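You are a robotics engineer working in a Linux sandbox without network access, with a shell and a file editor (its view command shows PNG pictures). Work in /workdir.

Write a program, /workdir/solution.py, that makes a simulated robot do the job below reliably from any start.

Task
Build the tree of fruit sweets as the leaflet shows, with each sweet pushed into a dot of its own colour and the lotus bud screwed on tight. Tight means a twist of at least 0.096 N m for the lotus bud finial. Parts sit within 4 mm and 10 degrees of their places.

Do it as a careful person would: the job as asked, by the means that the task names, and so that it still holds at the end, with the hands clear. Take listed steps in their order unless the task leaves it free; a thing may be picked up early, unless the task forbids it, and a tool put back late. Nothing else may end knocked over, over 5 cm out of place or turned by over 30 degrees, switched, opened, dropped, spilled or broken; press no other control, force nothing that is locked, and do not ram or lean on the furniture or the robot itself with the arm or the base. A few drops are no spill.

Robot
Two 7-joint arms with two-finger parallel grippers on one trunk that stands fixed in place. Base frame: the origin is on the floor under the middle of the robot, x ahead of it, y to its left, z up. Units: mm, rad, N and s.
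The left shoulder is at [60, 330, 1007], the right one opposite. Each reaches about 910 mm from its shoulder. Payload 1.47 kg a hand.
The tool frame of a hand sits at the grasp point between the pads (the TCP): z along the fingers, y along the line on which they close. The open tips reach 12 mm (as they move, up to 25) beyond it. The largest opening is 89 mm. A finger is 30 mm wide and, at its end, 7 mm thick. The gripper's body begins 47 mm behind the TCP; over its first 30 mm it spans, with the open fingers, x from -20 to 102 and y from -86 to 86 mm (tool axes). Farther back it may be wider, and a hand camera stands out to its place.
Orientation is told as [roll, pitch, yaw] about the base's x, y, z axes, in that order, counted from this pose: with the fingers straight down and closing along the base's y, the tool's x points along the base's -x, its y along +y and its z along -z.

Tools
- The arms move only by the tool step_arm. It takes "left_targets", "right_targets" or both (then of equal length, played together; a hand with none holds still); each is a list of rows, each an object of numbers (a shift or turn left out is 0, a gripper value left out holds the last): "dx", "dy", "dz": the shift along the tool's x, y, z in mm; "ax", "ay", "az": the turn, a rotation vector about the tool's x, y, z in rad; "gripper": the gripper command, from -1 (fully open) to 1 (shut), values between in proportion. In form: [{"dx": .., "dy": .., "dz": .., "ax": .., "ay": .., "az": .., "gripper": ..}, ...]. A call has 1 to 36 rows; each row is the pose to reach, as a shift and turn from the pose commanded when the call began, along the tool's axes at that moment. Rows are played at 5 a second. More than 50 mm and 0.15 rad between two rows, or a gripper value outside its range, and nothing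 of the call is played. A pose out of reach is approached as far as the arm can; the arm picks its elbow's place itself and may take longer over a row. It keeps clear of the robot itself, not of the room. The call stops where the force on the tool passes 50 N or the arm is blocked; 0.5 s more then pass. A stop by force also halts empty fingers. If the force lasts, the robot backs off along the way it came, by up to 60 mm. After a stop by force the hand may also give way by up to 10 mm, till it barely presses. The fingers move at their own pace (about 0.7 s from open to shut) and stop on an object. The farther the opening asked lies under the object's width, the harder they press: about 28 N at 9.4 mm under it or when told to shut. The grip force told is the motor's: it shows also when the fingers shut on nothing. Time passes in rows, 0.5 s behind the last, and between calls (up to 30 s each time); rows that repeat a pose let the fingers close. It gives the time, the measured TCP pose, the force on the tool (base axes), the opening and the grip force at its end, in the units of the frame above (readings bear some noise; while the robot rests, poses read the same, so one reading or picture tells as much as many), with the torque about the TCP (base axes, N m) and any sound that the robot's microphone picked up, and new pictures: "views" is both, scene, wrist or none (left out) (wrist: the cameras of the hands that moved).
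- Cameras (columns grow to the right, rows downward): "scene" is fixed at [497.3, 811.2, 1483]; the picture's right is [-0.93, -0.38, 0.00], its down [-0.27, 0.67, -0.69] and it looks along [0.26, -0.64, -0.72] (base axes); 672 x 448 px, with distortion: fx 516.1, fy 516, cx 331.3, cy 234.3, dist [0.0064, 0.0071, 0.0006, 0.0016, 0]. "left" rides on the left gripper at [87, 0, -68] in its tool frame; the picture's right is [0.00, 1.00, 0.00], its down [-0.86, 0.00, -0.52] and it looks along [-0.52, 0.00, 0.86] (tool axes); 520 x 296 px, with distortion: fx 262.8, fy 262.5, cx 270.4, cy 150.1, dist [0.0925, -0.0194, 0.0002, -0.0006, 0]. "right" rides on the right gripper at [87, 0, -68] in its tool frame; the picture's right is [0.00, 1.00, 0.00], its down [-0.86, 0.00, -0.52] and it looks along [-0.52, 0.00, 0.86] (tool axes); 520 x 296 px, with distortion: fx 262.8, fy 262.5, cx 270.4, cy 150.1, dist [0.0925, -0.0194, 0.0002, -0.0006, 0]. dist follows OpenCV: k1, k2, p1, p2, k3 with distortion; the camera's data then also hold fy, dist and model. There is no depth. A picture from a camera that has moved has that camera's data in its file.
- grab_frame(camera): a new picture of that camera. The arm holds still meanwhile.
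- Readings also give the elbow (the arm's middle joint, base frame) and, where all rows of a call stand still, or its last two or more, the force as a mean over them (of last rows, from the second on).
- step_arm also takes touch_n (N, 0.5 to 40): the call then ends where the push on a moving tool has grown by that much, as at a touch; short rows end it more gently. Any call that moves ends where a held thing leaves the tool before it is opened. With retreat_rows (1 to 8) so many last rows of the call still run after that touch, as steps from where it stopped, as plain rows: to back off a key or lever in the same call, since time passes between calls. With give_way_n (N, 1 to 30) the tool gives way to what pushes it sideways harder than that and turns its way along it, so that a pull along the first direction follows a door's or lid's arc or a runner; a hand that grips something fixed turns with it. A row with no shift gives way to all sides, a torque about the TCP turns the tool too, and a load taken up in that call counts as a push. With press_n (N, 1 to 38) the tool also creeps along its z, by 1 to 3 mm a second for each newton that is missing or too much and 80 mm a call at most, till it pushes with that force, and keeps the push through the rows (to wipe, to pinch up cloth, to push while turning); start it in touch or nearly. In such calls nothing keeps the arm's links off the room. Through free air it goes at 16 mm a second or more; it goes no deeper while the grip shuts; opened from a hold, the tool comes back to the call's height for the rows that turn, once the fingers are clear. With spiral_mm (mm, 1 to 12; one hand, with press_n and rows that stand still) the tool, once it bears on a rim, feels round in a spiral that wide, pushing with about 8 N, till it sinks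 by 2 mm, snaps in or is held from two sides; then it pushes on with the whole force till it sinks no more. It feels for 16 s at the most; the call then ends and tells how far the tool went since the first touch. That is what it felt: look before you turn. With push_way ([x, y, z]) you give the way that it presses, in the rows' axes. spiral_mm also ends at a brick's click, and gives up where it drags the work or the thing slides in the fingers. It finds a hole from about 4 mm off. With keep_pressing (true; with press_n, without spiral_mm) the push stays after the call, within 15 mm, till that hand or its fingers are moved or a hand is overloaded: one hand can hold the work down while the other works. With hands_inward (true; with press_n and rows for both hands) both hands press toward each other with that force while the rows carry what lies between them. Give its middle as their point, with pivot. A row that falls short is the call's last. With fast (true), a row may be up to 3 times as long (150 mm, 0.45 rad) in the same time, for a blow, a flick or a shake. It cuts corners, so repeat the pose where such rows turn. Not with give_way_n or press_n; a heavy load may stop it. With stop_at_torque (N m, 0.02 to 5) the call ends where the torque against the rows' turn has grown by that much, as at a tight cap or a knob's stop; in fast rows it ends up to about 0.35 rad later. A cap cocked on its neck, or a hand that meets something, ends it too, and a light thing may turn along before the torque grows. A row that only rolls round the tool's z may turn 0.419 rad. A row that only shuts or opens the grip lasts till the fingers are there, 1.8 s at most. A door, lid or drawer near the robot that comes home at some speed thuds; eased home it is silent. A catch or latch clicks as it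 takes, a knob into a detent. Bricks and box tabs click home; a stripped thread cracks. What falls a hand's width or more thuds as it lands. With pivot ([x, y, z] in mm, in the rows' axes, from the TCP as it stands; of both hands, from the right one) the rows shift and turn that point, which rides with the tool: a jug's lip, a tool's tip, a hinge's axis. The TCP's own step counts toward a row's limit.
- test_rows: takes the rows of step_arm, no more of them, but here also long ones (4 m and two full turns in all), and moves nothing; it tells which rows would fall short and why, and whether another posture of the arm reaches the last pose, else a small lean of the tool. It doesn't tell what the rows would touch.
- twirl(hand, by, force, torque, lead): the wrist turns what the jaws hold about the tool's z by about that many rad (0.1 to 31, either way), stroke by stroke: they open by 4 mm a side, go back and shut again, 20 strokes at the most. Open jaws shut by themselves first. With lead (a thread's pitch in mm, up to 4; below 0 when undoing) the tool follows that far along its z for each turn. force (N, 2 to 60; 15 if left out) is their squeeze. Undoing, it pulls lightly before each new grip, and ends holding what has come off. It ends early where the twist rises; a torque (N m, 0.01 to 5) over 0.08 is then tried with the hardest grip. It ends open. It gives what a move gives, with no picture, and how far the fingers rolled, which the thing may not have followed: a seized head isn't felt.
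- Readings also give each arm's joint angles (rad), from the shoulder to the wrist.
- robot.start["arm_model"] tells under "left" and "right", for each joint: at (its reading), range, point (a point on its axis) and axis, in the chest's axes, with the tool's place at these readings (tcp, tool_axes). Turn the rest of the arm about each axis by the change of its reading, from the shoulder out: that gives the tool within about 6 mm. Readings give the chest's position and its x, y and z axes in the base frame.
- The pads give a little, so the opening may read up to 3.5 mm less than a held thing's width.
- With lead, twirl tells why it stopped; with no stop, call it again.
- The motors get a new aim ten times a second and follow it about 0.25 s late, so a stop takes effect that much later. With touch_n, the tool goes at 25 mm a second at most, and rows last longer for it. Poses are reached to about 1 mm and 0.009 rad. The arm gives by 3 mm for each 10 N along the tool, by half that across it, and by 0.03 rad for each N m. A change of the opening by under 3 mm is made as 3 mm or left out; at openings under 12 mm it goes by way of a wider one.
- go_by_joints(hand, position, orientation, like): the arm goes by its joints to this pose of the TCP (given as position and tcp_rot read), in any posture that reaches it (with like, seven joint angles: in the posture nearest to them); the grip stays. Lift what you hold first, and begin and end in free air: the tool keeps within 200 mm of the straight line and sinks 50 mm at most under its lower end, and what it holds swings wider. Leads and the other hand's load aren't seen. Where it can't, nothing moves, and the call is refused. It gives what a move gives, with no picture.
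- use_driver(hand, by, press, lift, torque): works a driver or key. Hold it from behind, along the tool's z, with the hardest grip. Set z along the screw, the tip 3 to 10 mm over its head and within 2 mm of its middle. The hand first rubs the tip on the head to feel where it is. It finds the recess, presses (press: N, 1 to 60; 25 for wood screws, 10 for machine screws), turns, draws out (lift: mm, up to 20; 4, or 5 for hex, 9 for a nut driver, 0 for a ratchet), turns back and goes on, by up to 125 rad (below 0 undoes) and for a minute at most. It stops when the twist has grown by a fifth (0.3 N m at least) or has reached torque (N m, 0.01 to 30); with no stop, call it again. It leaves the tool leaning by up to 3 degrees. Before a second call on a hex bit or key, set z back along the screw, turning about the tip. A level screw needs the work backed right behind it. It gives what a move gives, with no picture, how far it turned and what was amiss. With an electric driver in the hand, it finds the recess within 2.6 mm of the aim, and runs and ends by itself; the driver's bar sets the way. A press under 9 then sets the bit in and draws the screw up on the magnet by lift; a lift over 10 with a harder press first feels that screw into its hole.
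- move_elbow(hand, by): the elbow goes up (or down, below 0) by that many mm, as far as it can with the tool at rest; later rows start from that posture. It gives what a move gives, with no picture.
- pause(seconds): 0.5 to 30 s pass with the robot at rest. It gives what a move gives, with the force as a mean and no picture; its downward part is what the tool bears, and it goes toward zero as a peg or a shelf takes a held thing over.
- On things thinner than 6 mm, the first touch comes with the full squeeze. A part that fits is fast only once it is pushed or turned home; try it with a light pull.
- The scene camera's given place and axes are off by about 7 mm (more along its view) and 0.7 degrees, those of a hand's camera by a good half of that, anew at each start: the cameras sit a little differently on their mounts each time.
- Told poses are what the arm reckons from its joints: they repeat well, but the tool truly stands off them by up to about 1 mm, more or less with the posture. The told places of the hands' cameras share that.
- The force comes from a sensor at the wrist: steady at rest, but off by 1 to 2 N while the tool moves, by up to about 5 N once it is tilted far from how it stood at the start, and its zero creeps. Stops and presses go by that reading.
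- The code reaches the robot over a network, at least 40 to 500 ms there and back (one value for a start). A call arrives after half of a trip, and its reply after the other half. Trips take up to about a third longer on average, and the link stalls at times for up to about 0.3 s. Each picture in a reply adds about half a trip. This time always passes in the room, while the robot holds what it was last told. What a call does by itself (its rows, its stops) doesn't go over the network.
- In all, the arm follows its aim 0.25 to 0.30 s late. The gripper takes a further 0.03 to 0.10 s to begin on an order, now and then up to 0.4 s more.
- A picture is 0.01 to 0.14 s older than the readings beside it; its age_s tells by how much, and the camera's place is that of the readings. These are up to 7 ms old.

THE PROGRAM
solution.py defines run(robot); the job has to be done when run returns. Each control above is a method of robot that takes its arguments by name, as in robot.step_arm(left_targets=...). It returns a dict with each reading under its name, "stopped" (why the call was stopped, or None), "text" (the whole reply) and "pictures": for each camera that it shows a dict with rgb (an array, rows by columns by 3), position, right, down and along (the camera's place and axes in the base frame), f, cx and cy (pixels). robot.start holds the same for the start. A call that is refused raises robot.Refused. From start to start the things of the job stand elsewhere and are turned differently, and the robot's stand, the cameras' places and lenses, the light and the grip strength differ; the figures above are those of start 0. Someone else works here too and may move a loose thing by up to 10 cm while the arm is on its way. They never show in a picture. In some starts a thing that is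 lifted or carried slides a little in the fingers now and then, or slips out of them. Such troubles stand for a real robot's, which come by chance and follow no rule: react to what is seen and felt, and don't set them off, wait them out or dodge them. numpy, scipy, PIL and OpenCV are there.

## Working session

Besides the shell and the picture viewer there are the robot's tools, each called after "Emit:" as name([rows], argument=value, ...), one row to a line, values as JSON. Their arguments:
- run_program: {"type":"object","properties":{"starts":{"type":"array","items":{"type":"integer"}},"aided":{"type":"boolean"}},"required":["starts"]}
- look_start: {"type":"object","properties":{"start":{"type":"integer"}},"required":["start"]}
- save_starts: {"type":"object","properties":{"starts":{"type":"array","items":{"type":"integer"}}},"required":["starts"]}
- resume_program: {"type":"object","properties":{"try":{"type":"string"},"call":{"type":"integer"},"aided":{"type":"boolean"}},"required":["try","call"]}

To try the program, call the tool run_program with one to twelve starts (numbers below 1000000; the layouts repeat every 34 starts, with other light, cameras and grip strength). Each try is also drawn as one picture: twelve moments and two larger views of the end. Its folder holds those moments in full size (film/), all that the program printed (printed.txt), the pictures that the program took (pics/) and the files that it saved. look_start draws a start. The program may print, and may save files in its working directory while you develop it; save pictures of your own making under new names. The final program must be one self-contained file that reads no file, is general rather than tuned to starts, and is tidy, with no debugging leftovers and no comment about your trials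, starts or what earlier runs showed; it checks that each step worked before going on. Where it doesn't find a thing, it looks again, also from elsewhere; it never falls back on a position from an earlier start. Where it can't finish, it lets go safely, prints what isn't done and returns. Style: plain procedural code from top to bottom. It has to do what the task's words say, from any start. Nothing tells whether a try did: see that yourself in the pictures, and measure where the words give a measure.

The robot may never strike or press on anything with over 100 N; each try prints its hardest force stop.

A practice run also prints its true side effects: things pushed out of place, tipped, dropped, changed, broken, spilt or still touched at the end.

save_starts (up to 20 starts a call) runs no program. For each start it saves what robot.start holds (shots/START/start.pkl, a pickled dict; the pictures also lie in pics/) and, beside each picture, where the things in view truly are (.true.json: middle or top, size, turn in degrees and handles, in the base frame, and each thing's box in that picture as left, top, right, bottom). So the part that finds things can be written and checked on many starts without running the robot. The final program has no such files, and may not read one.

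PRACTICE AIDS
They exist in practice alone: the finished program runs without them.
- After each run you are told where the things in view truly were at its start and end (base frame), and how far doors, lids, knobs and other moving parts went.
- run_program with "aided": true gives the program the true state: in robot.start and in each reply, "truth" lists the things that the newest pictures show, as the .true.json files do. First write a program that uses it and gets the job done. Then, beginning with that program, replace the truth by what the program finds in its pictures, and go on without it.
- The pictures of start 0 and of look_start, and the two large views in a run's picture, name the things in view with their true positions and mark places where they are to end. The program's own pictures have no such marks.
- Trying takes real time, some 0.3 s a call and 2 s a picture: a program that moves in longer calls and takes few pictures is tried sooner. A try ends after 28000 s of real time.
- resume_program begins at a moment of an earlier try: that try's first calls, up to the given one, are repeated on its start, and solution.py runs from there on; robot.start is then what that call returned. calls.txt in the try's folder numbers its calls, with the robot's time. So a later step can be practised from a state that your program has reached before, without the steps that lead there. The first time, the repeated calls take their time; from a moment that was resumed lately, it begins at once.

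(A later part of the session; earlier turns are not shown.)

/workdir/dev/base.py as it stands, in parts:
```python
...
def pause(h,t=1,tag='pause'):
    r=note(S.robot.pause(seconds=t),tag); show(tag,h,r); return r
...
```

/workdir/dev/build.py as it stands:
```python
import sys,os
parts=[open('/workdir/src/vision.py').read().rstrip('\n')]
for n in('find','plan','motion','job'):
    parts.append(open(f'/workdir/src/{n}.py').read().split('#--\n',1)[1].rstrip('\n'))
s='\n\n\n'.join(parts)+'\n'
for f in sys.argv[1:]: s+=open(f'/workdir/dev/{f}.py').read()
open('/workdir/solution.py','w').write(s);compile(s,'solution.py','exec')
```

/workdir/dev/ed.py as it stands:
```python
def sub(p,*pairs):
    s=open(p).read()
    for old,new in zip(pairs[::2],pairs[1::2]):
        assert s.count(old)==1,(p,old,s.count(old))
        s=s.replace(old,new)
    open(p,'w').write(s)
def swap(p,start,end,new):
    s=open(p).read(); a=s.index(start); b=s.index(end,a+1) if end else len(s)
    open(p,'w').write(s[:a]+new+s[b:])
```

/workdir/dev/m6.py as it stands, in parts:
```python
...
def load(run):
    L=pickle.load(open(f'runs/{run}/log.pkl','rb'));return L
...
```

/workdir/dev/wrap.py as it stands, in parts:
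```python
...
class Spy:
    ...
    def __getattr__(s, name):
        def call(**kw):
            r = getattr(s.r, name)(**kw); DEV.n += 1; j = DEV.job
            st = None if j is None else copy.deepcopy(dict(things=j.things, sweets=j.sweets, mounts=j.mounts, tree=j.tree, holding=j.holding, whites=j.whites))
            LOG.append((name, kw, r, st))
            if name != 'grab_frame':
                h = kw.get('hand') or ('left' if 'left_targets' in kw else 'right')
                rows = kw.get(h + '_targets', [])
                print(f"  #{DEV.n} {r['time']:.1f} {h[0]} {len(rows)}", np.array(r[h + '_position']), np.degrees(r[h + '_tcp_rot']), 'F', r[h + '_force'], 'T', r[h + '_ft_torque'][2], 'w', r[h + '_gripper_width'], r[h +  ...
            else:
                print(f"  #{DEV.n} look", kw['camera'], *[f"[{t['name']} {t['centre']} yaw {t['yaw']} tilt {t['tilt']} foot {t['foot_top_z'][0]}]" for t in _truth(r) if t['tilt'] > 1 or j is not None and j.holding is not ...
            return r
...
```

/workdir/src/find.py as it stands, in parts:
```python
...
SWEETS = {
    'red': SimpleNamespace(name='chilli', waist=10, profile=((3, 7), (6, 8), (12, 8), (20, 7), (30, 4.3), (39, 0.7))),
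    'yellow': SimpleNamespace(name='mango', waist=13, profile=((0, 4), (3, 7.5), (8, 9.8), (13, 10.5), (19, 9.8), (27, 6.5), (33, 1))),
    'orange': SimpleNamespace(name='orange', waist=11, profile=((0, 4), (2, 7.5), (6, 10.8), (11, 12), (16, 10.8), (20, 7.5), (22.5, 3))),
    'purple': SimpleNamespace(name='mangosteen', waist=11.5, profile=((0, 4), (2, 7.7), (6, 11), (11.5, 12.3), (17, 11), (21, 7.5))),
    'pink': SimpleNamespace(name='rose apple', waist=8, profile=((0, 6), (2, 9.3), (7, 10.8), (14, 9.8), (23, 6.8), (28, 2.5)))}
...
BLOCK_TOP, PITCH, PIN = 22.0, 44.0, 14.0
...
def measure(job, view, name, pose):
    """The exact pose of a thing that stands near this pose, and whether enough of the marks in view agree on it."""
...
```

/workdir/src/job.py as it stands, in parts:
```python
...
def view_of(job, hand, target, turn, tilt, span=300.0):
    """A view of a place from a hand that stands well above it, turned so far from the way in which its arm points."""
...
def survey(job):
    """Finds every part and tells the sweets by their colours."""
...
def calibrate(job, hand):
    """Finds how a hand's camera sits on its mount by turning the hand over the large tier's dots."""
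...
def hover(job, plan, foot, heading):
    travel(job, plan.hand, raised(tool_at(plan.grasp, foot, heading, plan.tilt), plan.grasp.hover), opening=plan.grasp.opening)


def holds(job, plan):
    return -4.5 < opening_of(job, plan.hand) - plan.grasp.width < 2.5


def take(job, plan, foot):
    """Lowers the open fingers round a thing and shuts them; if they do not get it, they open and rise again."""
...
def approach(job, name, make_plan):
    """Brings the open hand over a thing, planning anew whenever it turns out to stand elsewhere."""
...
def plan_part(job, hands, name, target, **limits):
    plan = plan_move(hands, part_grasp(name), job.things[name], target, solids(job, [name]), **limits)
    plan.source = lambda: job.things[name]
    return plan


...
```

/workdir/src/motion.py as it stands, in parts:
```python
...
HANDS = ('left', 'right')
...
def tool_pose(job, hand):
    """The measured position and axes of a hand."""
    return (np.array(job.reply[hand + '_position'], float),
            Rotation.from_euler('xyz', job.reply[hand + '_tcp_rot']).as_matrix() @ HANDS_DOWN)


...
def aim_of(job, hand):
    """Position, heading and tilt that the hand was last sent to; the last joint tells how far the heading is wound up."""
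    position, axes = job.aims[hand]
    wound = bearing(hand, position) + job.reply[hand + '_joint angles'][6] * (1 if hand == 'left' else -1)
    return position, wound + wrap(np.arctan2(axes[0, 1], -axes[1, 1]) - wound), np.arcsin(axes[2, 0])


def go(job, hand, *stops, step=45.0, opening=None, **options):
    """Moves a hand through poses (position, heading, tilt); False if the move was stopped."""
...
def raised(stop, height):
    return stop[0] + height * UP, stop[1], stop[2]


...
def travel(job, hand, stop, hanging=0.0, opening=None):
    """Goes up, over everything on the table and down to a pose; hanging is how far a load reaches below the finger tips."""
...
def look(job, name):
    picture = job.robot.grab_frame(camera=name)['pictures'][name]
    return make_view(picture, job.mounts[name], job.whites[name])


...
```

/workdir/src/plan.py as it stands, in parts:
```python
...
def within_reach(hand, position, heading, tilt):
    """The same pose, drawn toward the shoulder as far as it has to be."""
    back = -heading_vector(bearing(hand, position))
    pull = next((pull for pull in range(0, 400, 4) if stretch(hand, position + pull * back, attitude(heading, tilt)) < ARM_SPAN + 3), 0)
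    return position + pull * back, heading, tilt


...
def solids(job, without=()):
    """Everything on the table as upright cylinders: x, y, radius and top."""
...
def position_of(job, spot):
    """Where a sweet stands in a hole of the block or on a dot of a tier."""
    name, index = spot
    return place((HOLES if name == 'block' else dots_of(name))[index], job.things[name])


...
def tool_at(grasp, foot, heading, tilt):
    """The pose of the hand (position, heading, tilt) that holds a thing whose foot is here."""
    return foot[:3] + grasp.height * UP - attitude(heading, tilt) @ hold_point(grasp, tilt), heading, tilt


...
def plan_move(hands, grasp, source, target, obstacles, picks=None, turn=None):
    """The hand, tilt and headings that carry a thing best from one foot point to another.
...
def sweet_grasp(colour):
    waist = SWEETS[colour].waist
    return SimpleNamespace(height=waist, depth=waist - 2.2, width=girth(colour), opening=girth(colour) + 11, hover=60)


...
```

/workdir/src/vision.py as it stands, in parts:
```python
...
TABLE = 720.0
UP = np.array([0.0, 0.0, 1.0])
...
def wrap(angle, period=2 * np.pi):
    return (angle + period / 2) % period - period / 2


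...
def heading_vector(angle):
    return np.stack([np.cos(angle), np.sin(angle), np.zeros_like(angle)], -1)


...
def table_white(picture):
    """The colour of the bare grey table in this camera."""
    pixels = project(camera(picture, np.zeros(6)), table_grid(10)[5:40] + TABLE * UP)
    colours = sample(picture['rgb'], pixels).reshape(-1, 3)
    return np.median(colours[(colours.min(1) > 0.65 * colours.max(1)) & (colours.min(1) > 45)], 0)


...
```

View /workdir/runs/012_start13/film.png

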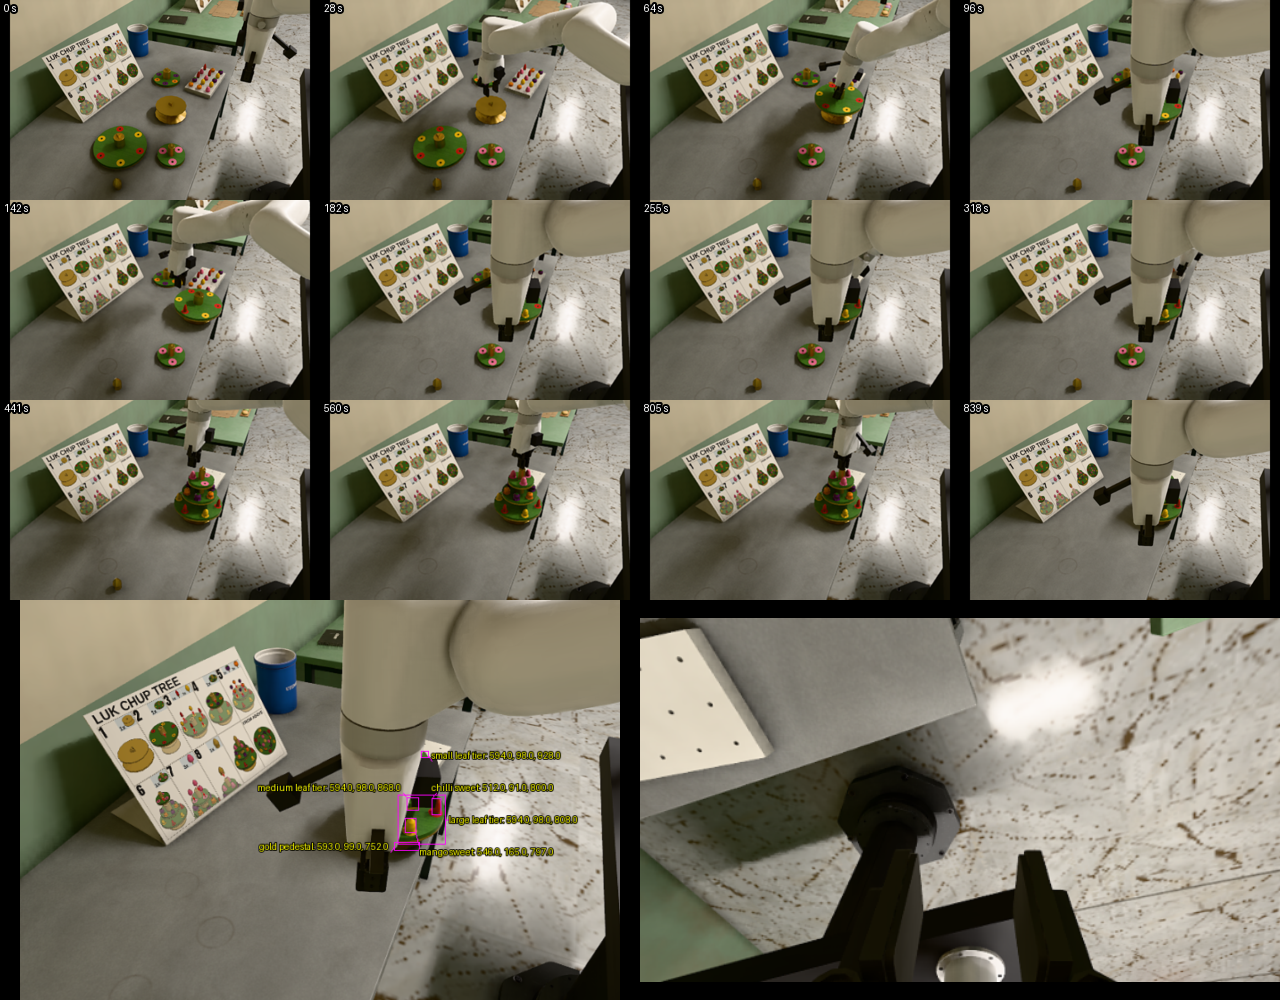

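```bash
cd /workdir; c(){ sed -E 's/; the commanded pose is now.*//; s/stopped in row ([0-9]+) \(.*hand\): the force on the tool changed.*/TOUCH\1/; s/ +/ /g' | cut -c1-170; }; for s in 13 14 15 16 18 19 20 21 22 23; do echo -n "$s: "; awk '/> settle/{n=0;t=0;on=1} on&&/touch/{t++} /= settle/{printf "%s%s ", t, ($3=="True"?"":"F"); on=0}' runs/012_start$s/dev.txt; echo; done; grep -A16 "> stack_tier medium" runs/012_start20/dev.txt | c; grep -A60 "> screw_bud" runs/012_start20/dev.txt | c | grep -v "^ *$" | tail -48 | grep -vE "^(chest|.*joints allow|[a-z]*_)"
```

```text
13: 1 1 1 1 1 1 1 1 1 1 1 1 1 1 1 1 1 1 
14: 5 1 1 1 1 1 1 1 1 1 1 1 1 1 1 1 1 1 1 
15: 1 1 1 1 1 1 1 1 1 1 1 1 1 1 
16: 1 1 1 1 1 1 1 1 1 1 1 1 1 1 1 1 1 1 1 
18: 7 1 1 1 1 1 1 1 1 1 1 1 1 1 1 1 1 1 1 
19: 1 1 1 1 1 1 1 1 1 1 1 1 1 1 1 1 7 1 1 
20: 1 1 1 1 1 1 1 1 1 1 1 1 1 1 1 1 1 1 1 
21: 1 1 1 1 1 1 1 1 1 1 1 1 1 1 1 1 1 1 1 
22: 1 1 1 1 1 1 1 1 1 1 1 1 1 1 1 1 1 1 1 
23: 1 1 1 1 1 1 1 1 1 1 1 1 1 1 1 1 1 1 1 
> stack_tier medium tier real 749
 #155 259.0 r 15 [797.3 -90. 837.6] [ 0. 22.7 -161.8] F [-0.3, 0.1, -0.2] T 0.0 w 62.4 0.0 
 #156 look right
> measured_in medium tier real 756
 = True [792.9 -90. 720. ] -30.0 err [0.9 0. ] -0.0 foot 720.0
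 #157 260.5 r 3 [797.4 -88.6 816.7] [ -0.1 23.1 -162.3] F [-0.5, 0.2, -0.5] T -0.01 w 62.4 0.0 
 #158 263.4 r 11 [797.7 -88.8 768.2] [ 0. 23. -161.8] F [-0.5, 0.5, 0.1] T -0.02 w 62.4 0.0 touch 
 #159 264.9 r 1 [797.8 -88.8 768.2] [ -0.1 23. -161.8] F [-0.8, 0.4, 0.6] T -0.01 w 39.6 28.0 
 #160 266.4 r 4 [797.7 -88.5 780.8] [ -0.1 23. -161.8] F [-0.4, 0.3, -2.1] T -0.01 w 39.6 27.7 
 #161 look right [medium leaf tier [793.0, -90.0, 769.0] yaw -120.0 tilt 0 foot 732.0]
 #162 270.1 r 13 [604.2 166.6 910.4] [ 0.1 22.9 -118.4] F [-0.4, -0.3, -2.6] T 0.0 w 39.6 27.2 
 #163 look right [medium leaf tier [601.0, 163.0, 899.0] yaw -76.0 tilt 0 foot 862.0]
> settle real 785
 #164 271.3 r 2 [603. 166.8 897.6] [ 0.1 22.8 -118.4] F [-0.6, 0.2, -2.3] T -0.02 w 39.6 28.1 
 #165 273.7 r 9 [603.1 166.5 880.5] [ 0. 23.2 -118. ] F [1.4, 2.4, 1.5] T -0.04 w 39.6 28.1 touch 
 = settle True right tilt 23
 #166 275.9 r 1 [603.1 166.5 880.5] [ 0. 23.2 -118. ] F [-0.4, 0.5, -0.5] T -0.01 w 62.0 0.0 
> measured_in small tier real 1589
 = True [601.9 162.5 892. ] 16.1 err [0.9 0.5] 0.1 foot 892.0
> settle real 1589
 #327 536.0 l 4 [ 602.2 161.9 1001.3] [ 0.3 0.1 162.4] F [-0.3, -0.3, -0.5] T 0.0 w 28.0 28.2 
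 #328 537.8 l 6 [601.8 162. 991. ] [ 0.1 -0.1 162.4] F [-0.2, -1.0, 2.6] T 0.01 w 28.0 28.3 touch 
 = settle True left tilt 0
 #329 look left
 #330 539.1 l 1 [601.9 161.9 988.9] [ 0.1 -0.1 162.9] F [-0.1, -0.2, 0.2] T 0.01 w 45.6 0.0 
 #331 540.5 l 4 [ 601.8 161.4 1054. ] [ 0.1 0. 162.9] F [-0.4, -0.1, 0.2] T 0.01 w 45.6 0.0 
 #332 look left
 #333 541.8 l 2 [ 601.8 163.2 1014.4] [ 0.1 -0.1 163. ] F [-0.4, -0.2, 0.0] T 0.01 w 42.8 0.2 
 #334 543.2 l 4 [602. 162.8 986. ] [ 0.1 -0.1 162.9] F [-0.4, -0.5, 0.0] T 0.0 w 42.8 0.1 
 #335 562.6 l 0 [601. 162.8 985. ] [ 0.1 -0.1 -18.2] F [-0.4, -0.1, 0.0] T 0.01 w 41.6 0.1 
bow: [128.0, -355.0, 1296.0]
fingers rolled: 6.301
strokes: 3
 #336 567.9 l 23 [602.1 163.8 985. ] [ 0. -0.1 148.3] F [-0.1, 0.1, 0.3] T 0.01 w 41.6 0.0 
 #337 569.1 l 3 [601.5 161.8 984.1] [ 0. -0.1 162.4] F [0.2, -0.3, 0.2] T 0.01 w 41.6 0.1 
 #338 588.8 l 0 [599.8 164.1 983.3] [ -0.2 0.3 -18.2] F [-0.6, -0.2, 0.1] T 0.01 w 41.6 0.0 
bow: [128.0, -355.0, 1296.0]
fingers rolled: 6.301
strokes: 3
 #339 594.0 l 23 [601.7 162.2 983.8] [ -0.1 0.1 148.6] F [0.0, 0.1, 0.7] T 0.01 w 41.6 0.1 
 #340 595.3 l 3 [602.1 161.9 983.6] [ -0.1 0.1 162.7] F [-0.3, 0.1, 0.2] T 0.0 w 41.6 0.1 
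 #341 614.8 l 0 [600.8 162.7 983.2] [ -0.5 0. -18.6] F [-0.5, -0.1, 0.3] T 0.01 w 41.6 0.0 
bow: [128.0, -355.0, 1296.0]
fingers rolled: 6.301
strokes: 3
 #342 620.0 l 23 [601.9 162.3 983.3] [ -0.2 -0.1 148.2] F [-0.4, 0.2, 0.3] T 0.0 w 41.6 0.1 
 #343 621.3 l 3 [601.9 162. 982.9] [ -0.1 -0.1 162.8] F [-0.3, -0.1, 0.2] T 0.0 w 41.6 0.0 
 #344 640.8 l 0 [600.9 163. 982.3] [ -0.2 -0.3 -13. ] F [-0.6, -0.2, 0.3] T 0.01 w 41.6 0.0 
bow: [128.0, -355.0, 1296.0]
fingers rolled: 6.301
strokes: 3
 #345 646.1 l 23 [601.4 162.4 981.8] [ 0.2 -0.3 155.5] F [-0.4, -0.2, 0.2] T 0.0 w 41.6 0.0 
 #346 647.2 l 2 [601.9 162.8 981.6] [ 0.1 -0.1 162.5] F [-0.4, 0.0, 0.5] T 0.0 w 41.6 0.2 
 #347 666.3 l 0 [600.7 162.2 981.1] [ 0. 0.3 -18.5] F [-0.6, 0.1, 0.1] T 0.0 w 41.6 0.0 
bow: [128.0, -355.0, 1296.0]
```

```bash
cd /workdir; c(){ sed -E 's/; the commanded pose is now.*//; s/stopped in row ([0-9]+) \(.*hand\): the force on the tool changed.*/TOUCH\1/; s/ +/ /g' | cut -c1-190; }; grep -A22 "> stack_tier large" runs/012_start18/dev.txt | tail -17| c; echo;  awk '/> settle/{n++} n==17' runs/012_start19/dev.txt | head -16 | c; grep -B3 "> settle" runs/012_start19/dev.txt | grep "rose" | c;  for s in 14 16 18 19 20 21 22 23; do echo $s $(grep -E "fingers rolled" runs/012_start$s/dev.txt | awk '{printf "%s ", $3}') $(grep -E " l 0 .*stopped" runs/012_start$s/dev.txt | sed -E 's/.*F/F/' | cut -c1-130); done
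```

```text
 #42 75.2 l 11 [791.5 426.3 768. ] [ 0.2 14. -172.5] F [0.1, 0.0, 0.1] T 0.0 w 62.1 0.1 touch 
 #43 77.0 l 1 [791.3 426.4 767.8] [ 0.1 14. -172.5] F [0.1, -0.9, -0.1] T -0.01 w 39.7 28.0 
 #44 78.5 l 4 [790.7 426.2 779.3] [ 0.1 14. -172.5] F [-0.3, -0.1, -2.7] T 0.0 w 39.7 28.2 
 #45 look left [large leaf tier [785.0, 425.0, 768.0] yaw -96.0 tilt 0 foot 731.0]
 #46 82.1 l 13 [654. 172.1 849.9] [ -0.2 13.8 -150.4] F [-0.3, 0.1, -3.2] T -0.01 w 39.7 27.9 
 #47 look left [large leaf tier [649.0, 170.0, 838.0] yaw -74.0 tilt 0 foot 801.0]
> settle real 247
 #48 83.5 l 2 [653.4 172.3 836.2] [ -0.2 13.8 -150.4] F [0.0, 0.0, -2.9] T 0.0 w 39.7 28.2 
 #49 85.5 l 9 [653.4 172.8 827.2] [ -0.2 13.8 -150.4] F [0.1, -0.2, -3.0] T 0.01 w 39.7 27.1 touch TOUCH7
 #50 86.6 l 2 [653.7 172.4 829.1] [ 0.1 13.5 -150.3] F [0.3, 1.0, -2.5] T -0.02 w 39.7 28.1 
 #51 88.1 l 6 [653.9 172.8 828.1] [ 0. 13.6 -150.4] F [0.3, 2.3, -2.2] T -0.04 w 39.7 28.2 touch TOUCH4
 #52 89.4 l 3 [652.8 171.3 836.5] [ 0.1 13.5 -150.3] F [0.1, 0.3, -3.3] T -0.01 w 39.7 28.3 
 #53 90.5 l 2 [652.5 172.2 836.7] [ 0. 14. -144.7] F [-0.2, -0.5, -2.9] T 0.0 w 39.7 27.3 
 #54 92.4 l 9 [653. 173.6 829.1] [ 0.1 13.8 -144.3] F [0.1, 1.9, -2.5] T -0.03 w 39.7 27.5 touch TOUCH6
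 #55 93.7 l 3 [652.7 172.1 836.9] [ 0.2 13.7 -144.3] F [0.3, -0.3, -3.2] T 0.01 w 39.7 28.0 
 #56 95.0 l 3 [653.9 171.7 837. ] [ 0.1 13.8 -156. ] F [0.1, -0.3, -2.9] T 0.01 w 39.7 28.0 
 #57 96.9 l 9 [653.5 172.5 828.2] [ -0.1 13.9 -156. ] F [0.7, 1.7, -2.6] T 0.01 w 39.7 27.3 touch TOUCH6

> settle real 1433
 #292 479.9 l 5 [582.5 117.2 954.3] [ 0.1 13.6 123.5] F [-0.2, -0.2, 0.4] T 0.02 w 21.6 28.4 
 #293 482.5 l 10 [582.8 117.3 939.3] [ 0.1 13.6 123.5] F [0.0, -0.1, 0.9] T 0.01 w 21.6 27.5 touch TOUCH10
 #294 483.5 l 2 [582.5 117.2 940.8] [ 0.1 13.6 123.5] F [-0.1, -0.2, 0.3] T 0.01 w 21.6 28.2 
 #295 484.7 l 4 [582.8 117.3 939.2] [ -0.1 13.8 123.5] F [-0.2, -0.3, 1.2] T 0.01 w 21.6 27.5 touch TOUCH3
 #296 485.7 l 2 [581.5 116.7 940.6] [ -0.1 13.8 123.4] F [0.0, -0.1, 0.5] T 0.0 w 21.6 27.9 
 #297 487.2 l 4 [581.9 116.7 939.2] [ -0.1 13.7 123.5] F [-0.2, 0.0, 1.1] T 0.0 w 21.6 28.0 touch TOUCH4
 #298 488.2 l 2 [582. 116.6 940. ] [ -0.1 13.8 123.5] F [0.0, -0.2, 0.3] T 0.0 w 21.6 27.4 
 #299 489.7 l 4 [582. 117. 956.4] [ -0.1 13.8 123.5] F [0.1, -0.3, 0.2] T 0.01 w 21.6 27.8 
 #300 490.7 l 2 [584.2 114.6 955. ] [ -0.1 13.8 123.5] F [-0.1, -0.2, 0.4] T 0.01 w 21.6 27.9 
 #301 492.1 l 10 [584.9 114.6 954.1] [ -0.1 13.8 123.5] F [0.0, -0.1, 1.4] T 0.0 w 21.6 27.9 touch TOUCH4
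 #302 493.1 l 2 [584.6 114.7 954.9] [ -0.1 13.8 123.5] F [-0.2, -0.2, 0.3] T 0.01 w 21.6 27.9 
 #303 494.2 l 2 [580. 119.9 954.1] [ 0.3 13.5 123.6] F [0.1, -0.4, 0.2] T 0.01 w 21.6 28.5 
 #304 496.9 l 10 [581. 119.5 939.2] [ 0.2 13.7 123.5] F [0.3, -0.7, 1.4] T 0.01 w 21.6 27.8 touch TOUCH10
 #305 498.0 l 2 [581. 119.1 940.3] [ 0.2 13.7 123.5] F [0.4, -0.9, 0.3] T 0.01 w 21.6 28.0 
 #306 499.4 l 4 [581. 119.1 938.9] [ -0.4 14.2 123.4] F [-0.6, 0.1, 5.8] T 0.0 w 21.6 28.4 touch 
14 6.301 6.301 6.301 6.301 6.301 6.301 0.14
16 6.301 6.301 6.301 6.301 6.301 6.301 0.035
18 6.301 6.301 6.301 6.301 6.301 6.301 0.122
19 6.283 6.301 6.301 6.301 6.301 6.301 0.14
20 6.301 6.301 6.301 6.301 6.301 6.301 0.192
21 6.283 6.283 6.283 6.283 6.283 6.283 0.035
22 6.301 6.301 6.301 6.301 6.301 5.952
23 6.283 6.283 6.283 6.283 6.283 5.411
```

```bash
cd /workdir; c(){ sed -E 's/; the commanded pose is now.*//; s/stopped in row ([0-9]+) \(.*hand\): the force on the tool changed.*/TOUCH\1/; s/ +/ /g' | cut -c1-190; }; grep -B5 "> stack_tier large" runs/012_start18/dev.txt | grep = | c; grep -A36 "> stack_tier large" runs/012_start18/dev.txt | sed -n '3,5p;23,37p'| c; echo; grep -B5 "> stack_tier large" runs/012_start14/dev.txt | grep = | c;  grep -A30 "> stack_tier large" runs/012_start14/dev.txt | sed -n '5p;12,31p'| c; for s in 13 15 16 19 20 21 22 23; do grep -B5 "> stack_tier large" runs/012_start$s/dev.txt | grep = | c; done
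```

```text
 = True [649.6 170.2 720. ] 14.6 err [ 1.6 -0.8] -0.4 foot 720.0
 #40 look left
> measured_in large tier real 203
 = True [787. 425.9 720. ] -6.2 err [ 1. -0.1] -0.2 foot 720.0
 #57 96.9 l 9 [653.5 172.5 828.2] [ -0.1 13.9 -156. ] F [0.7, 1.7, -2.6] T 0.01 w 39.7 27.3 touch TOUCH6
 #58 98.2 l 3 [653.1 171. 837.1] [ 0.1 13.8 -156. ] F [-0.3, 0.0, -3.4] T -0.01 w 39.7 27.6 
 #59 99.4 l 2 [655.4 173. 835.8] [ 0.1 13.9 -150.4] F [0.0, 0.0, -3.3] T 0.0 w 39.7 28.0 
 #60 101.4 l 9 [654.9 173.5 828.1] [ -0.1 13.8 -150.5] F [0.7, 1.3, -3.8] T 0.0 w 39.7 27.8 touch TOUCH7
 #61 102.7 l 3 [654.3 172.7 837.3] [ 0. 13.8 -150.5] F [0.1, -0.4, -3.1] T 0.01 w 39.7 28.3 
 #62 103.8 l 2 [651.6 171.4 837. ] [ 0. 13.8 -150.5] F [0.1, -0.2, -3.3] T 0.0 w 39.7 28.3 
 #63 105.8 l 9 [652.5 172.9 829.5] [ -0.1 13.9 -150.5] F [1.3, 1.8, -2.8] T -0.03 w 39.7 27.7 touch TOUCH6
 #64 107.1 l 3 [651.2 171. 836.4] [ 0.1 13.6 -150.5] F [0.0, -0.2, -3.1] T 0.0 w 39.7 27.9 
 #65 108.2 l 2 [652. 173.2 836.4] [ 0.1 13.6 -150. ] F [0.0, -0.4, -3.2] T 0.01 w 39.7 27.5 
 #66 110.7 l 9 [652.7 173.2 819.7] [ 0.3 13.7 -150. ] F [1.6, -0.9, -2.6] T -0.02 w 39.7 27.9 touch TOUCH9
 = settle True left tilt 14
 #67 111.8 l 1 [652.7 173.2 819.8] [ 0.3 13.7 -150. ] F [-0.2, -0.3, -0.2] T 0.0 w 62.3 0.1 
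 #68 113.3 l 4 [652.2 172.9 889.7] [ -0.2 14. -150.2] F [-0.1, -0.2, -0.1] T 0.0 w 62.3 0.1 
 #69 look left
> measured_in large tier real 357

 = True [574.4 173.5 720. ] -46.5 err [ 1.4 -0.5] -0.5 foot 720.0
 = True [812.9 383.8 720. ] 1.2 err [0.9 0.8] 0.2 foot 720.0
 #35 look left [large leaf tier [575.0, 173.0, 839.0] yaw -137.0 tilt 0 foot 802.0]
> settle real 223
 #36 74.1 l 2 [579. 169.8 836.6] [ -0.1 18.6 143.6] F [0.0, 0.1, -3.1] T 0.0 w 39.5 28.3 
 #37 76.2 l 9 [578.8 169.6 828.9] [ -0.1 18.4 143.7] F [0.0, -0.1, -2.8] T 0.0 w 39.5 27.8 touch TOUCH6
 #38 77.7 l 3 [579.1 169.8 837. ] [ -0.1 18.4 143.7] F [-0.1, 0.0, -2.8] T -0.01 w 39.5 27.9 
 #39 78.9 l 2 [579.2 170.4 837.6] [ 0. 18.5 148.7] F [0.1, -0.2, -2.9] T 0.01 w 39.5 28.1 
 #40 81.1 l 9 [579.6 170.2 829.2] [ 0.1 18.1 149.1] F [-0.6, 0.0, -1.6] T -0.03 w 39.5 28.3 touch TOUCH6
 #41 82.6 l 3 [579.7 170.1 837.5] [ 0. 18.2 149.1] F [0.2, -0.2, -2.8] T 0.0 w 39.5 27.7 
 #42 84.0 l 3 [578.5 169.7 837.2] [ -0.1 18.2 137.7] F [0.0, -0.1, -3.1] T 0.0 w 39.5 28.0 
 #43 86.1 l 9 [578.5 169.2 829.9] [ -0.1 18.2 137.8] F [0.4, -0.3, -2.6] T 0.01 w 39.5 28.1 touch TOUCH6
 #44 87.6 l 3 [577.9 170.4 837.4] [ 0.5 18.3 137.9] F [0.0, 0.0, -2.8] T 0.0 w 39.5 27.9 
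 #45 88.9 l 2 [580.8 168.9 837.4] [ 0. 18.3 143.4] F [-0.1, 0.1, -2.8] T -0.01 w 39.5 27.4 
 #46 91.1 l 9 [580.9 169.9 829.1] [ -0.1 18.1 143.4] F [-0.5, 0.1, -2.0] T 0.0 w 39.5 28.2 touch TOUCH7
 #47 92.5 l 3 [580.1 169.7 837.5] [ 0. 18.6 143.4] F [-0.3, 0.1, -2.9] T -0.01 w 39.5 27.5 
 #48 93.8 l 2 [577. 170.8 837.3] [ -0.1 18.6 143.4] F [0.2, 0.1, -2.7] T -0.01 w 39.5 28.1 
 #49 96.7 l 9 [577.7 170.7 820.7] [ -0.1 18.9 143.6] F [1.5, -0.8, -2.0] T 0.08 w 39.5 27.8 touch TOUCH9
 = settle True left tilt 18
 #50 97.9 l 1 [577.8 170.7 820.8] [ -0.1 18.9 143.5] F [0.0, 0.1, 0.2] T -0.01 w 62.0 0.1 
 #51 99.6 l 4 [577.5 170.7 890.7] [ -0.1 18.9 143.6] F [0.1, -0.2, 0.0] T 0.0 w 62.0 0.1 
 #52 look left
 = True [593.7 99. 720. ] 6.3 err [ 0.7 -0. ] 0.3 foot 720.0
 = True [584.2 146.4 720. ] 10.3 err [-0.8 -0.6] 0.3 foot 720.0
 = True [593.1 178.4 720. ] 13.9 err [1.1 0.4] -0.1 foot 720.0
 = True [601.8 91.3 720. ] 5.9 err [-0.2 0.3] -0.1 foot 720.0
 = True [601.7 162.8 720. ] 12.5 err [ 1.7 -0.2] 0.5 foot 720.0
 = True [591. 93.8 720. ] -53.7 err [ 1. -0.2] 0.3 foot 720.0
 = True [567.1 158.5 720. ] -48.4 err [0.1 0.5] -0.4 foot 720.0
 = True [601.1 123. 720. ] 8.9 err [ 0.1 -1. ] 0.9 foot 720.0
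```

```bash
cd /workdir; python - <<'E'
import sys; sys.path.insert(0,'dev')
from ed import *
sub('dev/wrap.py',"holding=j.holding,","holding=j.holding and SimpleNamespace(**{k: v for k, v in vars(j.holding).items() if not callable(v)}),")
E
cat > dev/drop.py <<'E'


def run(robot):
    job = SimpleNamespace(robot=robot, reply=robot.start, things={}, sweets={}, tree=[], holding=None, working=None,
                          mounts={name: np.zeros(6) for name in robot.start['pictures']},
                          whites={name: table_white(picture) for name, picture in robot.start['pictures'].items()})
    job.aims = {hand: tool_pose(job, hand) for hand in HANDS}
    survey(job); calibrate(job, 'left')
    rng = np.random.default_rng(int(job.things['bud'][0] * 10))
    def fling(plan, at, speed, name):
        way = heading_vector(rng.uniform(-1.0, 1.0)); h = plan.put
        a = tool_at(plan.grasp, at - way * speed * 0.9, h, plan.tilt)
        travel(job, 'left', a, hanging=25)
        if not holds(job, plan): print('! SLIPPED', name)
        axes = job.aims['left'][1]; d = way @ axes * speed / 5
        rows = [dict(dx=float(d[0] * k), dy=float(d[1] * k), dz=float(d[2] * k)) for k in range(1, 7)]
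        rows[2]['gripper'] = 1 - 2 * (plan.grasp.width + 14) / 89
        job.reply = robot.step_arm(left_targets=rows); job.aims['left'] = tool_pose(job, 'left'); job.holding = None
        go(job, 'left', within_reach('left', *raised(aim_of(job, 'left'), 40)))
        job.reply = robot.pause(seconds=2)
        print('FLING', name, at, speed, way)
    def shots(at, n):
        for turn, tilt, span in ((0, 0.45, 330), (1.2, 0.2, 230), (-1.2, 0.2, 230))[:n]:
            view_of(job, 'left', at, turn, tilt, span)
    for name in ('small tier', 'bud'):
        at = np.array([700.0, 620.0, TABLE + (rng.choice([130, 190]) if name != 'bud' else rng.choice([15, 40, 90]))])
        if name != 'bud': at[:2] = job.things[name][:2] + [10, 0]
        plan = approach(job, name, lambda: plan_part(job, ['left'], name, at))
        take(job, plan, job.things[name]); job.things.pop(name)
        go(job, 'left', raised(aim_of(job, 'left'), 15))
        fling(plan, at, 100 * (name == 'bud'), name); shots(np.r_[at[:2], TABLE], 3)
    for k in range(15):
        onto = ['table', 'table', 'tier', 'table', 'block'][k % 5]
        at = {'table': np.array([rng.uniform(640, 720), rng.uniform(540, 680), TABLE]), 'tier': job.things['large tier'][:3] + [-45, rng.choice([-45, 45]), 15],
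              'block': job.things['block'][:3] + [rng.uniform(-30, 30), rng.uniform(-10, 70), 0]}[onto]
        at = at + UP * (rng.choice([70, 110, 190]) if onto != 'block' else 80)
        holes = list(job.sweets); plans = []
        for i in rng.permutation(len(holes)):
            hole = holes[i]; colour = job.sweets[hole]
            plan = plan_move(['left'], sweet_grasp(colour), position_of(job, hole), at, solids(job, [hole]))
            if plan.cost < np.inf: break
        else: break
        hover(job, plan, position_of(job, hole), plan.pick)
        pose, ok = measure(job, look(job, 'left'), 'block', job.things['block'])
        if ok: job.things['block'] = pose
        ok = take(job, plan, position_of(job, hole)); del job.sweets[hole]
        if not ok: continue
        go(job, 'left', raised(aim_of(job, 'left'), PIN + 6), step=7)
        fling(plan, at, rng.choice([0, 100, 200]) * (onto == 'table'), SWEETS[colour].name + ' ' + onto)
        shots(np.r_[at[:2], TABLE], 3 if k % 5 in (2, 3, 4) else 1)
    look(job, 'scene')
E
python dev/build.py drop wrap
```

```text
(no output)
```

Emit:
run_program(starts=[0,3,6,8], aided=true)

```text
start 0: the program ran to its end; ended at 222 s after 140 calls; force stops 0; side effects: none; picture: runs/013_start0/film.png
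truly, at the start (base frame, mm): gold pedestal middle [762.0, 177.0, 752.0], turned -78.0 degrees; large leaf tier middle [779.0, 398.0, 756.0], turned -90.0 degrees; mango sweet middle [623.0, -17.0, 751.0], turned -88.0 degrees; chilli sweet middle [668.0, -60.0, 754.0], turned -88.0 degrees; mango sweet middle [581.0, -107.0, 751.0], turned -88.0 degrees; chilli sweet middle [625.0, -105.0, 754.0], turned -88.0 degrees; mango sweet middle [579.0, -19.0, 751.0], turned -88.0 degrees; chilli sweet middle [671.0, -148.0, 754.0], turned -88.0 degrees; medium leaf tier middle [808.0, -13.0, 757.0], turned -101.0 degrees; orange sweet middle [622.0, 27.0, 746.0], turned -88.0 degrees; mangosteen sweet middle [667.0, -16.0, 747.0], turned -88.0 degrees; orange sweet middle [627.0, -149.0, 746.0], turned -88.0 degrees; mangosteen sweet middle [580.0, -63.0, 747.0], turned -88.0 degrees; orange sweet middle [666.0, 28.0, 746.0], turned -88.0 degrees; mangosteen sweet middle [583.0, -151.0, 747.0], turned -88.0 degrees; small leaf tier middle [589.0, 361.0, 756.0], turned -95.0 degrees
truly, at the end (base frame, mm): gold pedestal middle [762.0, 177.0, 752.0], turned -78.0 degrees; large leaf tier middle [779.0, 398.0, 756.0], turned -90.0 degrees; mango sweet middle [621.0, -17.0, 751.0], turned -87.0 degrees; chilli sweet middle [667.0, -58.0, 754.0], turned -65.0 degrees; mango sweet middle [580.0, -106.0, 751.0], turned -86.0 degrees; chilli sweet middle [624.0, -105.0, 754.0], turned -69.0 degrees; mango sweet middle [578.0, -18.0, 751.0], turned -88.0 degrees; chilli sweet middle [670.0, -146.0, 754.0], turned -107.0 degrees; medium leaf tier middle [808.0, -13.0, 757.0], turned -101.0 degrees; orange sweet middle [620.0, 27.0, 746.0], turned -88.0 degrees; mangosteen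 sweet middle [665.0, -15.0, 747.0], turned -85.0 degrees; orange sweet middle [626.0, -148.0, 746.0], turned -89.0 degrees; mangosteen sweet middle [579.0, -62.0, 747.0], turned -88.0 degrees; orange sweet middle [664.0, 29.0, 746.0], turned -88.0 degrees; mangosteen sweet middle [581.0, -150.0, 747.0], turned -88.0 degrees; small leaf tier middle [599.0, 360.0, 756.0], turned -97.0 degrees
real 475 calls 140

start 3: the program ran to its end; ended at 485 s after 252 calls; force stops 0; side effects: chup sweet on the floor; chup sweet on the floor; picture: runs/013_start3/film.png
truly, at the start (base frame, mm): gold pedestal middle [723.0, 166.0, 752.0], turned -88.0 degrees; large leaf tier middle [788.0, 405.0, 757.0], turned -98.0 degrees; mango sweet middle [605.0, -67.0, 751.0], turned -86.0 degrees; chilli sweet middle [651.0, -108.0, 754.0], turned -86.0 degrees; mango sweet middle [566.0, -158.0, 751.0], turned -86.0 degrees; chilli sweet middle [610.0, -155.0, 754.0], turned -86.0 degrees; mango sweet middle [561.0, -70.0, 751.0], turned -86.0 degrees; chilli sweet middle [657.0, -196.0, 754.0], turned -86.0 degrees; medium leaf tier middle [844.0, -70.0, 757.0], turned -108.0 degrees; orange sweet middle [602.0, -23.0, 746.0], turned -86.0 degrees; mangosteen sweet middle [648.0, -64.0, 747.0], turned -86.0 degrees; orange sweet middle [613.0, -199.0, 746.0], turned -86.0 degrees; mangosteen sweet middle [564.0, -114.0, 747.0], turned -86.0 degrees; orange sweet middle [645.0, -20.0, 746.0], turned -86.0 degrees; mangosteen sweet middle [569.0, -201.0, 747.0], turned -86.0 degrees; small leaf tier middle [596.0, 320.0, 756.0], turned -101.0 degrees
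truly, at the end (base frame, mm): gold pedestal middle [817.0, 190.0, 752.0], turned -87.0 degrees; large leaf tier middle [788.0, 405.0, 757.0], turned -98.0 degrees; mango sweet middle [605.0, -65.0, 751.0], turned -84.0 degrees; chilli sweet middle [621.0, 521.0, 728.0], turned -139.0 degrees; chilli sweet middle [876.0, 501.0, 728.0], turned 151.0 degrees; medium leaf tier middle [844.0, -70.0, 757.0], turned -108.0 degrees; mangosteen sweet middle [617.0, 545.0, 730.0], turned -51.0 degrees; orange sweet middle [647.0, 373.0, 732.0], turned -129.0 degrees; orange sweet middle [561.0, 496.0, 729.0], turned 158.0 degrees; small leaf tier middle [606.0, 322.0, 756.0], turned -98.0 degrees; rose apple sweet middle [631.0, -97.0, 754.0], turned -157.0 degrees; rose apple sweet middle [765.0, 566.0, 731.0], turned 163.0 degrees; lotus bud finial middle [596.0, 590.0, 735.0], turned 41.0 degrees; drying block middle [608.0, -110.0, 731.0], turned -86.0 degrees
real 995 calls 252

start 6: the program ran to its end; ended at 211 s after 137 calls; force stops 0; side effects: none; picture: runs/013_start6/film.png
truly, at the start (base frame, mm): gold pedestal middle [745.0, 166.0, 752.0], turned -91.0 degrees; large leaf tier middle [794.0, 403.0, 757.0], turned -101.0 degrees; mango sweet middle [605.0, -83.0, 751.0], turned -87.0 degrees; chilli sweet middle [652.0, -124.0, 754.0], turned -87.0 degrees; mango sweet middle [566.0, -173.0, 751.0], turned -87.0 degrees; chilli sweet middle [610.0, -171.0, 754.0], turned -87.0 degrees; mango sweet middle [561.0, -85.0, 751.0], turned -87.0 degrees; chilli sweet middle [656.0, -212.0, 754.0], turned -87.0 degrees; medium leaf tier middle [785.0, -111.0, 757.0], turned -99.0 degrees; orange sweet middle [603.0, -39.0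, 746.0], turned -87.0 degrees; mangosteen sweet middle [649.0, -81.0, 747.0], turned -87.0 degrees; orange sweet middle [612.0, -215.0, 746.0], turned -87.0 degrees; mangosteen sweet middle [564.0, -129.0, 747.0], turned -87.0 degrees; orange sweet middle [647.0, -37.0, 746.0], turned -87.0 degrees; mangosteen sweet middle [568.0, -217.0, 747.0], turned -87.0 degrees; small leaf tier middle [593.0, 335.0, 756.0], turned -75.0 degrees
truly, at the end (base frame, mm): gold pedestal middle [745.0, 166.0, 752.0], turned -91.0 degrees; large leaf tier middle [784.0, 352.0, 757.0], turned -102.0 degrees; mango sweet middle [605.0, -84.0, 751.0], turned -85.0 degrees; chilli sweet middle [651.0, -124.0, 754.0], turned -108.0 degrees; mango sweet middle [566.0, -174.0, 751.0], turned -87.0 degrees; chilli sweet middle [610.0, -171.0, 754.0], turned -87.0 degrees; mango sweet middle [560.0, -86.0, 751.0], turned -79.0 degrees; chilli sweet middle [657.0, -212.0, 754.0], turned -98.0 degrees; medium leaf tier middle [785.0, -111.0, 757.0], turned -99.0 degrees; orange sweet middle [602.0, -40.0, 746.0], turned -86.0 degrees; mangosteen sweet middle [648.0, -80.0, 747.0], turned -86.0 degrees; orange sweet middle [614.0, -215.0, 746.0], turned -87.0 degrees; mangosteen sweet middle [564.0, -130.0, 747.0], turned -82.0 degrees; orange sweet middle [645.0, -37.0, 746.0], turned -86.0 degrees; mangosteen sweet middle [570.0, -219.0, 747.0], turned -108.0 degrees; small leaf tier middle [614.0, 340.0, 756.0], turned -78.0 degrees
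real 412 calls 137

start 8: the program ran to its end; ended at 481 s after 262 calls; force stops 0; side effects: chup sweet on the floor; picture: runs/013_start8/film.png
truly, at the start (base frame, mm): gold pedestal middle [703.0, 128.0, 752.0], turned -61.0 degrees; large leaf tier middle [783.0, 409.0, 756.0], turned -89.0 degrees; mango sweet middle [612.0, -75.0, 751.0], turned -82.0 degrees; chilli sweet middle [662.0, -112.0, 754.0], turned -82.0 degrees; mango sweet middle [581.0, -168.0, 751.0], turned -82.0 degrees; chilli sweet middle [625.0, -162.0, 754.0], turned -82.0 degrees; mango sweet middle [569.0, -81.0, 751.0], turned -82.0 degrees; chilli sweet middle [675.0, -199.0, 754.0], turned -82.0 degrees; medium leaf tier middle [813.0, -111.0, 757.0], turned -88.0 degrees; orange sweet middle [606.0, -31.0, 746.0], turned -82.0 degrees; mangosteen sweet middle [656.0, -68.0, 747.0], turned -82.0 degrees; orange sweet middle [631.0, -205.0, 746.0], turned -82.0 degrees; mangosteen sweet middle [575.0, -124.0, 747.0], turned -82.0 degrees; orange sweet middle [649.0, -25.0, 746.0], turned -82.0 degrees; mangosteen sweet middle [588.0, -212.0, 747.0], turned -82.0 degrees; small leaf tier middle [600.0, 304.0, 756.0], turned -76.0 degrees
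truly, at the end (base frame, mm): gold pedestal middle [703.0, 128.0, 752.0], turned -61.0 degrees; large leaf tier middle [783.0, 409.0, 757.0], turned -89.0 degrees; mango sweet middle [789.0, -4.0, 732.0], turned 122.0 degrees; chilli sweet middle [765.0, 339.0, 744.0], turned -139.0 degrees; medium leaf tier middle [813.0, -111.0, 757.0], turned -88.0 degrees; orange sweet middle [594.0, 419.0, 732.0], turned -135.0 degrees; small leaf tier middle [605.0, 294.0, 756.0], turned -83.0 degrees; rose apple sweet middle [717.0, -47.0, 731.0], turned 125.0 degrees; drying block middle [619.0, -118.0, 731.0], turned -82.0 degrees
real 967 calls 262
```

```bash
cd /workdir; cat > dev/dr.py <<'E'
import pickle,sys,re,numpy as np
np.set_printoptions(suppress=True,precision=0,linewidth=220)
for run in sys.argv[1:]:
    L=pickle.load(open(f'runs/{run}/log.pkl','rb')); print('==',run)
    n=0; F=[]
    for l in open(f'runs/{run}/dev.txt'):
        m=re.match(r'\s+#(\d+)',l)
        if m: n=int(m[1])
        if l.startswith('FLING'): F.append((n,l.strip()))
        if l.startswith('!'): print(l.strip())
    known=[]
    for k,(n,l) in enumerate(F):
        end=F[k+1][0]-6 if k+1<len(F) else len(L)
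        name=l.split()[1]; at=np.array(re.search(r'\[(.*?)\]',l)[1].split(),float); new=None; looks=[]
        for i in range(n,end):
            if L[i][0]!='grab_frame': continue
            looks.append(i)
            for t in L[i][2]['truth']:
                if (name+' ' in t['name']) and (t['tilt']>3 or 'sweet' not in t['name']) and not any(np.linalg.norm(np.array(t['centre'])-c)<4 for c in known): new=new or t
        if new: known.append(np.array(new['centre']))
        heard=[x for i in range(n-2,n+1) for x in L[i][2]['text'].split('\n') if 'heard' in x]
        print(re.sub(r'\[[^\]]*\]$','',re.sub(' +',' ',l[6:])),looks[:3],'->',new and (np.array(new['centre']),'d',round(np.linalg.norm(np.array(new['centre'][:2])-at[:2])),'tilt',new['tilt'],new['foot_top_z']),sum(h.count('thud') for h in heard))
E
python dev/dr.py 013_start{0,3,6,8} | sed 's/array//'; grep -m12 -A9 "FLING bud" runs/013_start0/dev.txt | tail -3 | cut -c1-150; python - <<'E'
import pickle,sys,numpy as np
sys.path[:0]=['/workdir/src']
from job import *
for s in (0,6,3):
    L=pickle.load(open(f'/workdir/runs/013_start{s}/log.pkl','rb'))
    st=L[-1][3]; T=[t for t in L[0][2]['truth'] if 'sweet' in t['name']]
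    print(s,L[20][3]['things']['block'],np.mean([t['centre'] for t in T],0),T[0]['yaw'],L[20][3]['mounts']['left'].round(3))
E
```

```text
== 013_start0
small tier [598.6 360.4 910. ] 0  [22, 24, 26] -> (([599., 360., 756.]), 'd', 1, 'tilt', 0, [720.0, 792.0]) 1
bud [700. 620. 735.] 100  [40, 42, 44] -> None 0
== 013_start3
small tier [606.4 321.7 910. ] 0  [22, 24, 26] -> (([606., 322., 756.]), 'd', 0, 'tilt', 0, [720.0, 792.0]) 1
bud [700. 620. 760.] 100  [38, 40, 42] -> None 0
orange table [703.1 663.3 910. ] 200  [54, 56] -> (([818., 699., 732.]), 'd', 120, 'tilt', 90, [716.0, 749.0]) 1
chilli table [683.8 604.8 910. ] 0  [66, 68] -> (([615., 516., 728.]), 'd', 112, 'tilt', 91, [716.0, 740.0]) 1
orange tier [743.4 360.9 805. ] 0  [78, 80, 82] -> (([647., 373., 732.]), 'd', 97, 'tilt', 90, [715.0, 749.0]) 0
mangosteen table [690.4 581.3 830. ] 200  [94, 96, 98] -> (([617., 544., 730.]), 'd', 82, 'tilt', 62, [705.0, 755.0]) 1
orange block [594. -79.9 800. ] 0  [110, 112, 114] -> (([600., -90., 755.]), 'd', 12, 'tilt', 90, [740.0, 769.0]) 0
rose apple table [642. 586.9 910. ] 200  [126, 128] -> None 4
chilli table [644.7 584.7 830. ] 0  [139, 141] -> (([723., 586., 728.]), 'd', 78, 'tilt', 91, [717.0, 739.0]) 1
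mango tier [743.4 450.9 925. ] 0  [151, 153, 155] -> (([357., 794.,  11.]), 'd', 517, 'tilt', 88, [-5.0, 26.0]) 3
mangosteen table [708.4 654. 910. ] 200  [168, 170, 172] -> (([715., 575., 733.]), 'd', 79, 'tilt', 90, [716.0, 749.0]) 1
chilli table [697.9 636.4 830. ] 100  [191, 193] -> (([786., 673., 728.]), 'd', 95, 'tilt', 91, [719.0, 737.0]) 1
mango table [713.1 560.3 910. ] 200  [203, 205] -> (([750., 560., 731.]), 'd', 37, 'tilt', 88, [718.0, 743.0]) 1
rose apple tier [743.4 450.9 845. ] 0  [215, 217, 219] -> None 1
mangosteen table [702.2 645.6 910. ] 200  [231, 233, 235] -> (([646., 671., 733.]), 'd', 62, 'tilt', 90, [715.0, 750.0]) 1
rose apple block [ 607.7 -110.7 800. ] 0  [247, 249, 251] -> None 0
== 013_start6
small tier [603.9 336.1 910. ] 0  [22, 24, 26] -> (([614., 340., 756.]), 'd', 11, 'tilt', 0, [720.0, 792.0]) 1
bud [700. 620. 810.] 100  [38, 40, 42] -> None 1
== 013_start8
small tier [610.2 304.8 850. ] 0  [24, 26, 28] -> (([605., 294., 756.]), 'd', 12, 'tilt', 0, [720.0, 792.0]) 1
bud [700. 620. 810.] 100  [40, 42, 44] -> None 0
rose apple table [704.3 606.4 790. ] 100  [56, 58] -> None 0
orange table [692. 635.6 790. ] 0  [68, 70] -> (([656., 552., 729.]), 'd', 91, 'tilt', 61, [707.0, 752.0]) 0
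mango tier [737.4 364.7 805. ] 0  [80, 82, 84] -> (([747., 424., 746.]), 'd', 60, 'tilt', 88, [732.0, 760.0]) 0
mangosteen table [704.6 606.8 830. ] 100  [96, 98, 100] -> (([655., 605., 738.]), 'd', 50, 'tilt', 133, [713.0, 763.0]) 1
mangosteen block [ 595.9 -105.7 800. ] 0  [112, 114, 116] -> (([1218., -164.,   13.]), 'd', 625, 'tilt', 90, [-4.0, 29.0]) 1
orange table [696.8 550.1 910. ] 200  [129, 131] -> (([594., 419., 732.]), 'd', 167, 'tilt', 90, [715.0, 749.0]) 1
chilli table [663.5 554. 910. ] 100  [141, 143] -> (([625., 487., 728.]), 'd', 77, 'tilt', 91, [716.0, 739.0]) 1
rose apple tier [737.4 454.7 845. ] 0  [153, 155, 157] -> None 1
chilli table [642.6 582.2 830. ] 0  [169, 171, 173] -> (([790., 758., 728.]), 'd', 229, 'tilt', 91, [719.0, 737.0]) 1
rose apple block [637.7 -93.4 800. ] 0  [185, 187, 189] -> None 0
mangosteen table [694.3 625.8 910. ] 0  [201, 203] -> (([660., 565., 738.]), 'd', 70, 'tilt', 133, [712.0, 764.0]) 1
orange table [694. 660.6 910. ] 200  [213, 215] -> (([643., 511., 732.]), 'd', 158, 'tilt', 90, [715.0, 749.0]) 1
chilli tier [737.4 364.7 925. ] 0  [225, 227, 229] -> (([765., 339., 744.]), 'd', 38, 'tilt', 91, [733.0, 754.0]) 1
mango table [678.3 583.9 790. ] 0  [241, 243, 245] -> (([705., 547., 730.]), 'd', 46, 'tilt', 88, [716.0, 744.0]) 0
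mango block [633.5 -47.6 800. ] 0  [257, 259, 261] -> (([789.,  -4., 732.]), 'd', 161, 'tilt', 106, [712.0, 753.0]) 0
  #45 88.7 l 18 [681.6 -28.1 830.5] [  0.1   9.2 133. ] F [0.0, 0.2, -0.1] T 0.0 w 36.0 0.0  
  #46 look left
  #47 90.3 l 3 [681.4 -27.2 808.7] [  0.1   9.2 133. ] F [0.3, 0.1, 0.0] T 0.0 w 36.0 0.0  
0 [ 6.39e+02 -7.30e+01  7.20e+02  5.00e-02] [624.33333333 -65.         749.5       ] -88.0 [ 3.613e+00  1.448e+00  6.283e+00 -9.000e-03 -1.000e-03 -1.000e-03]
6 [ 6.06e+02 -1.48e+02  7.20e+02  5.00e-02] [ 607.75 -130.5   749.5 ] -87.0 [-1.218e+00 -4.396e+00  3.592e+00 -2.000e-03 -0.000e+00  0.000e+00]
3 [ 6.06e+02 -1.06e+02  7.20e+02  5.00e-02] [ 607.58333333 -114.58333333  749.5       ] -86.0 [-1.568e+00  3.544e+00  5.394e+00  1.000e-03  3.000e-03  3.000e-03]
```

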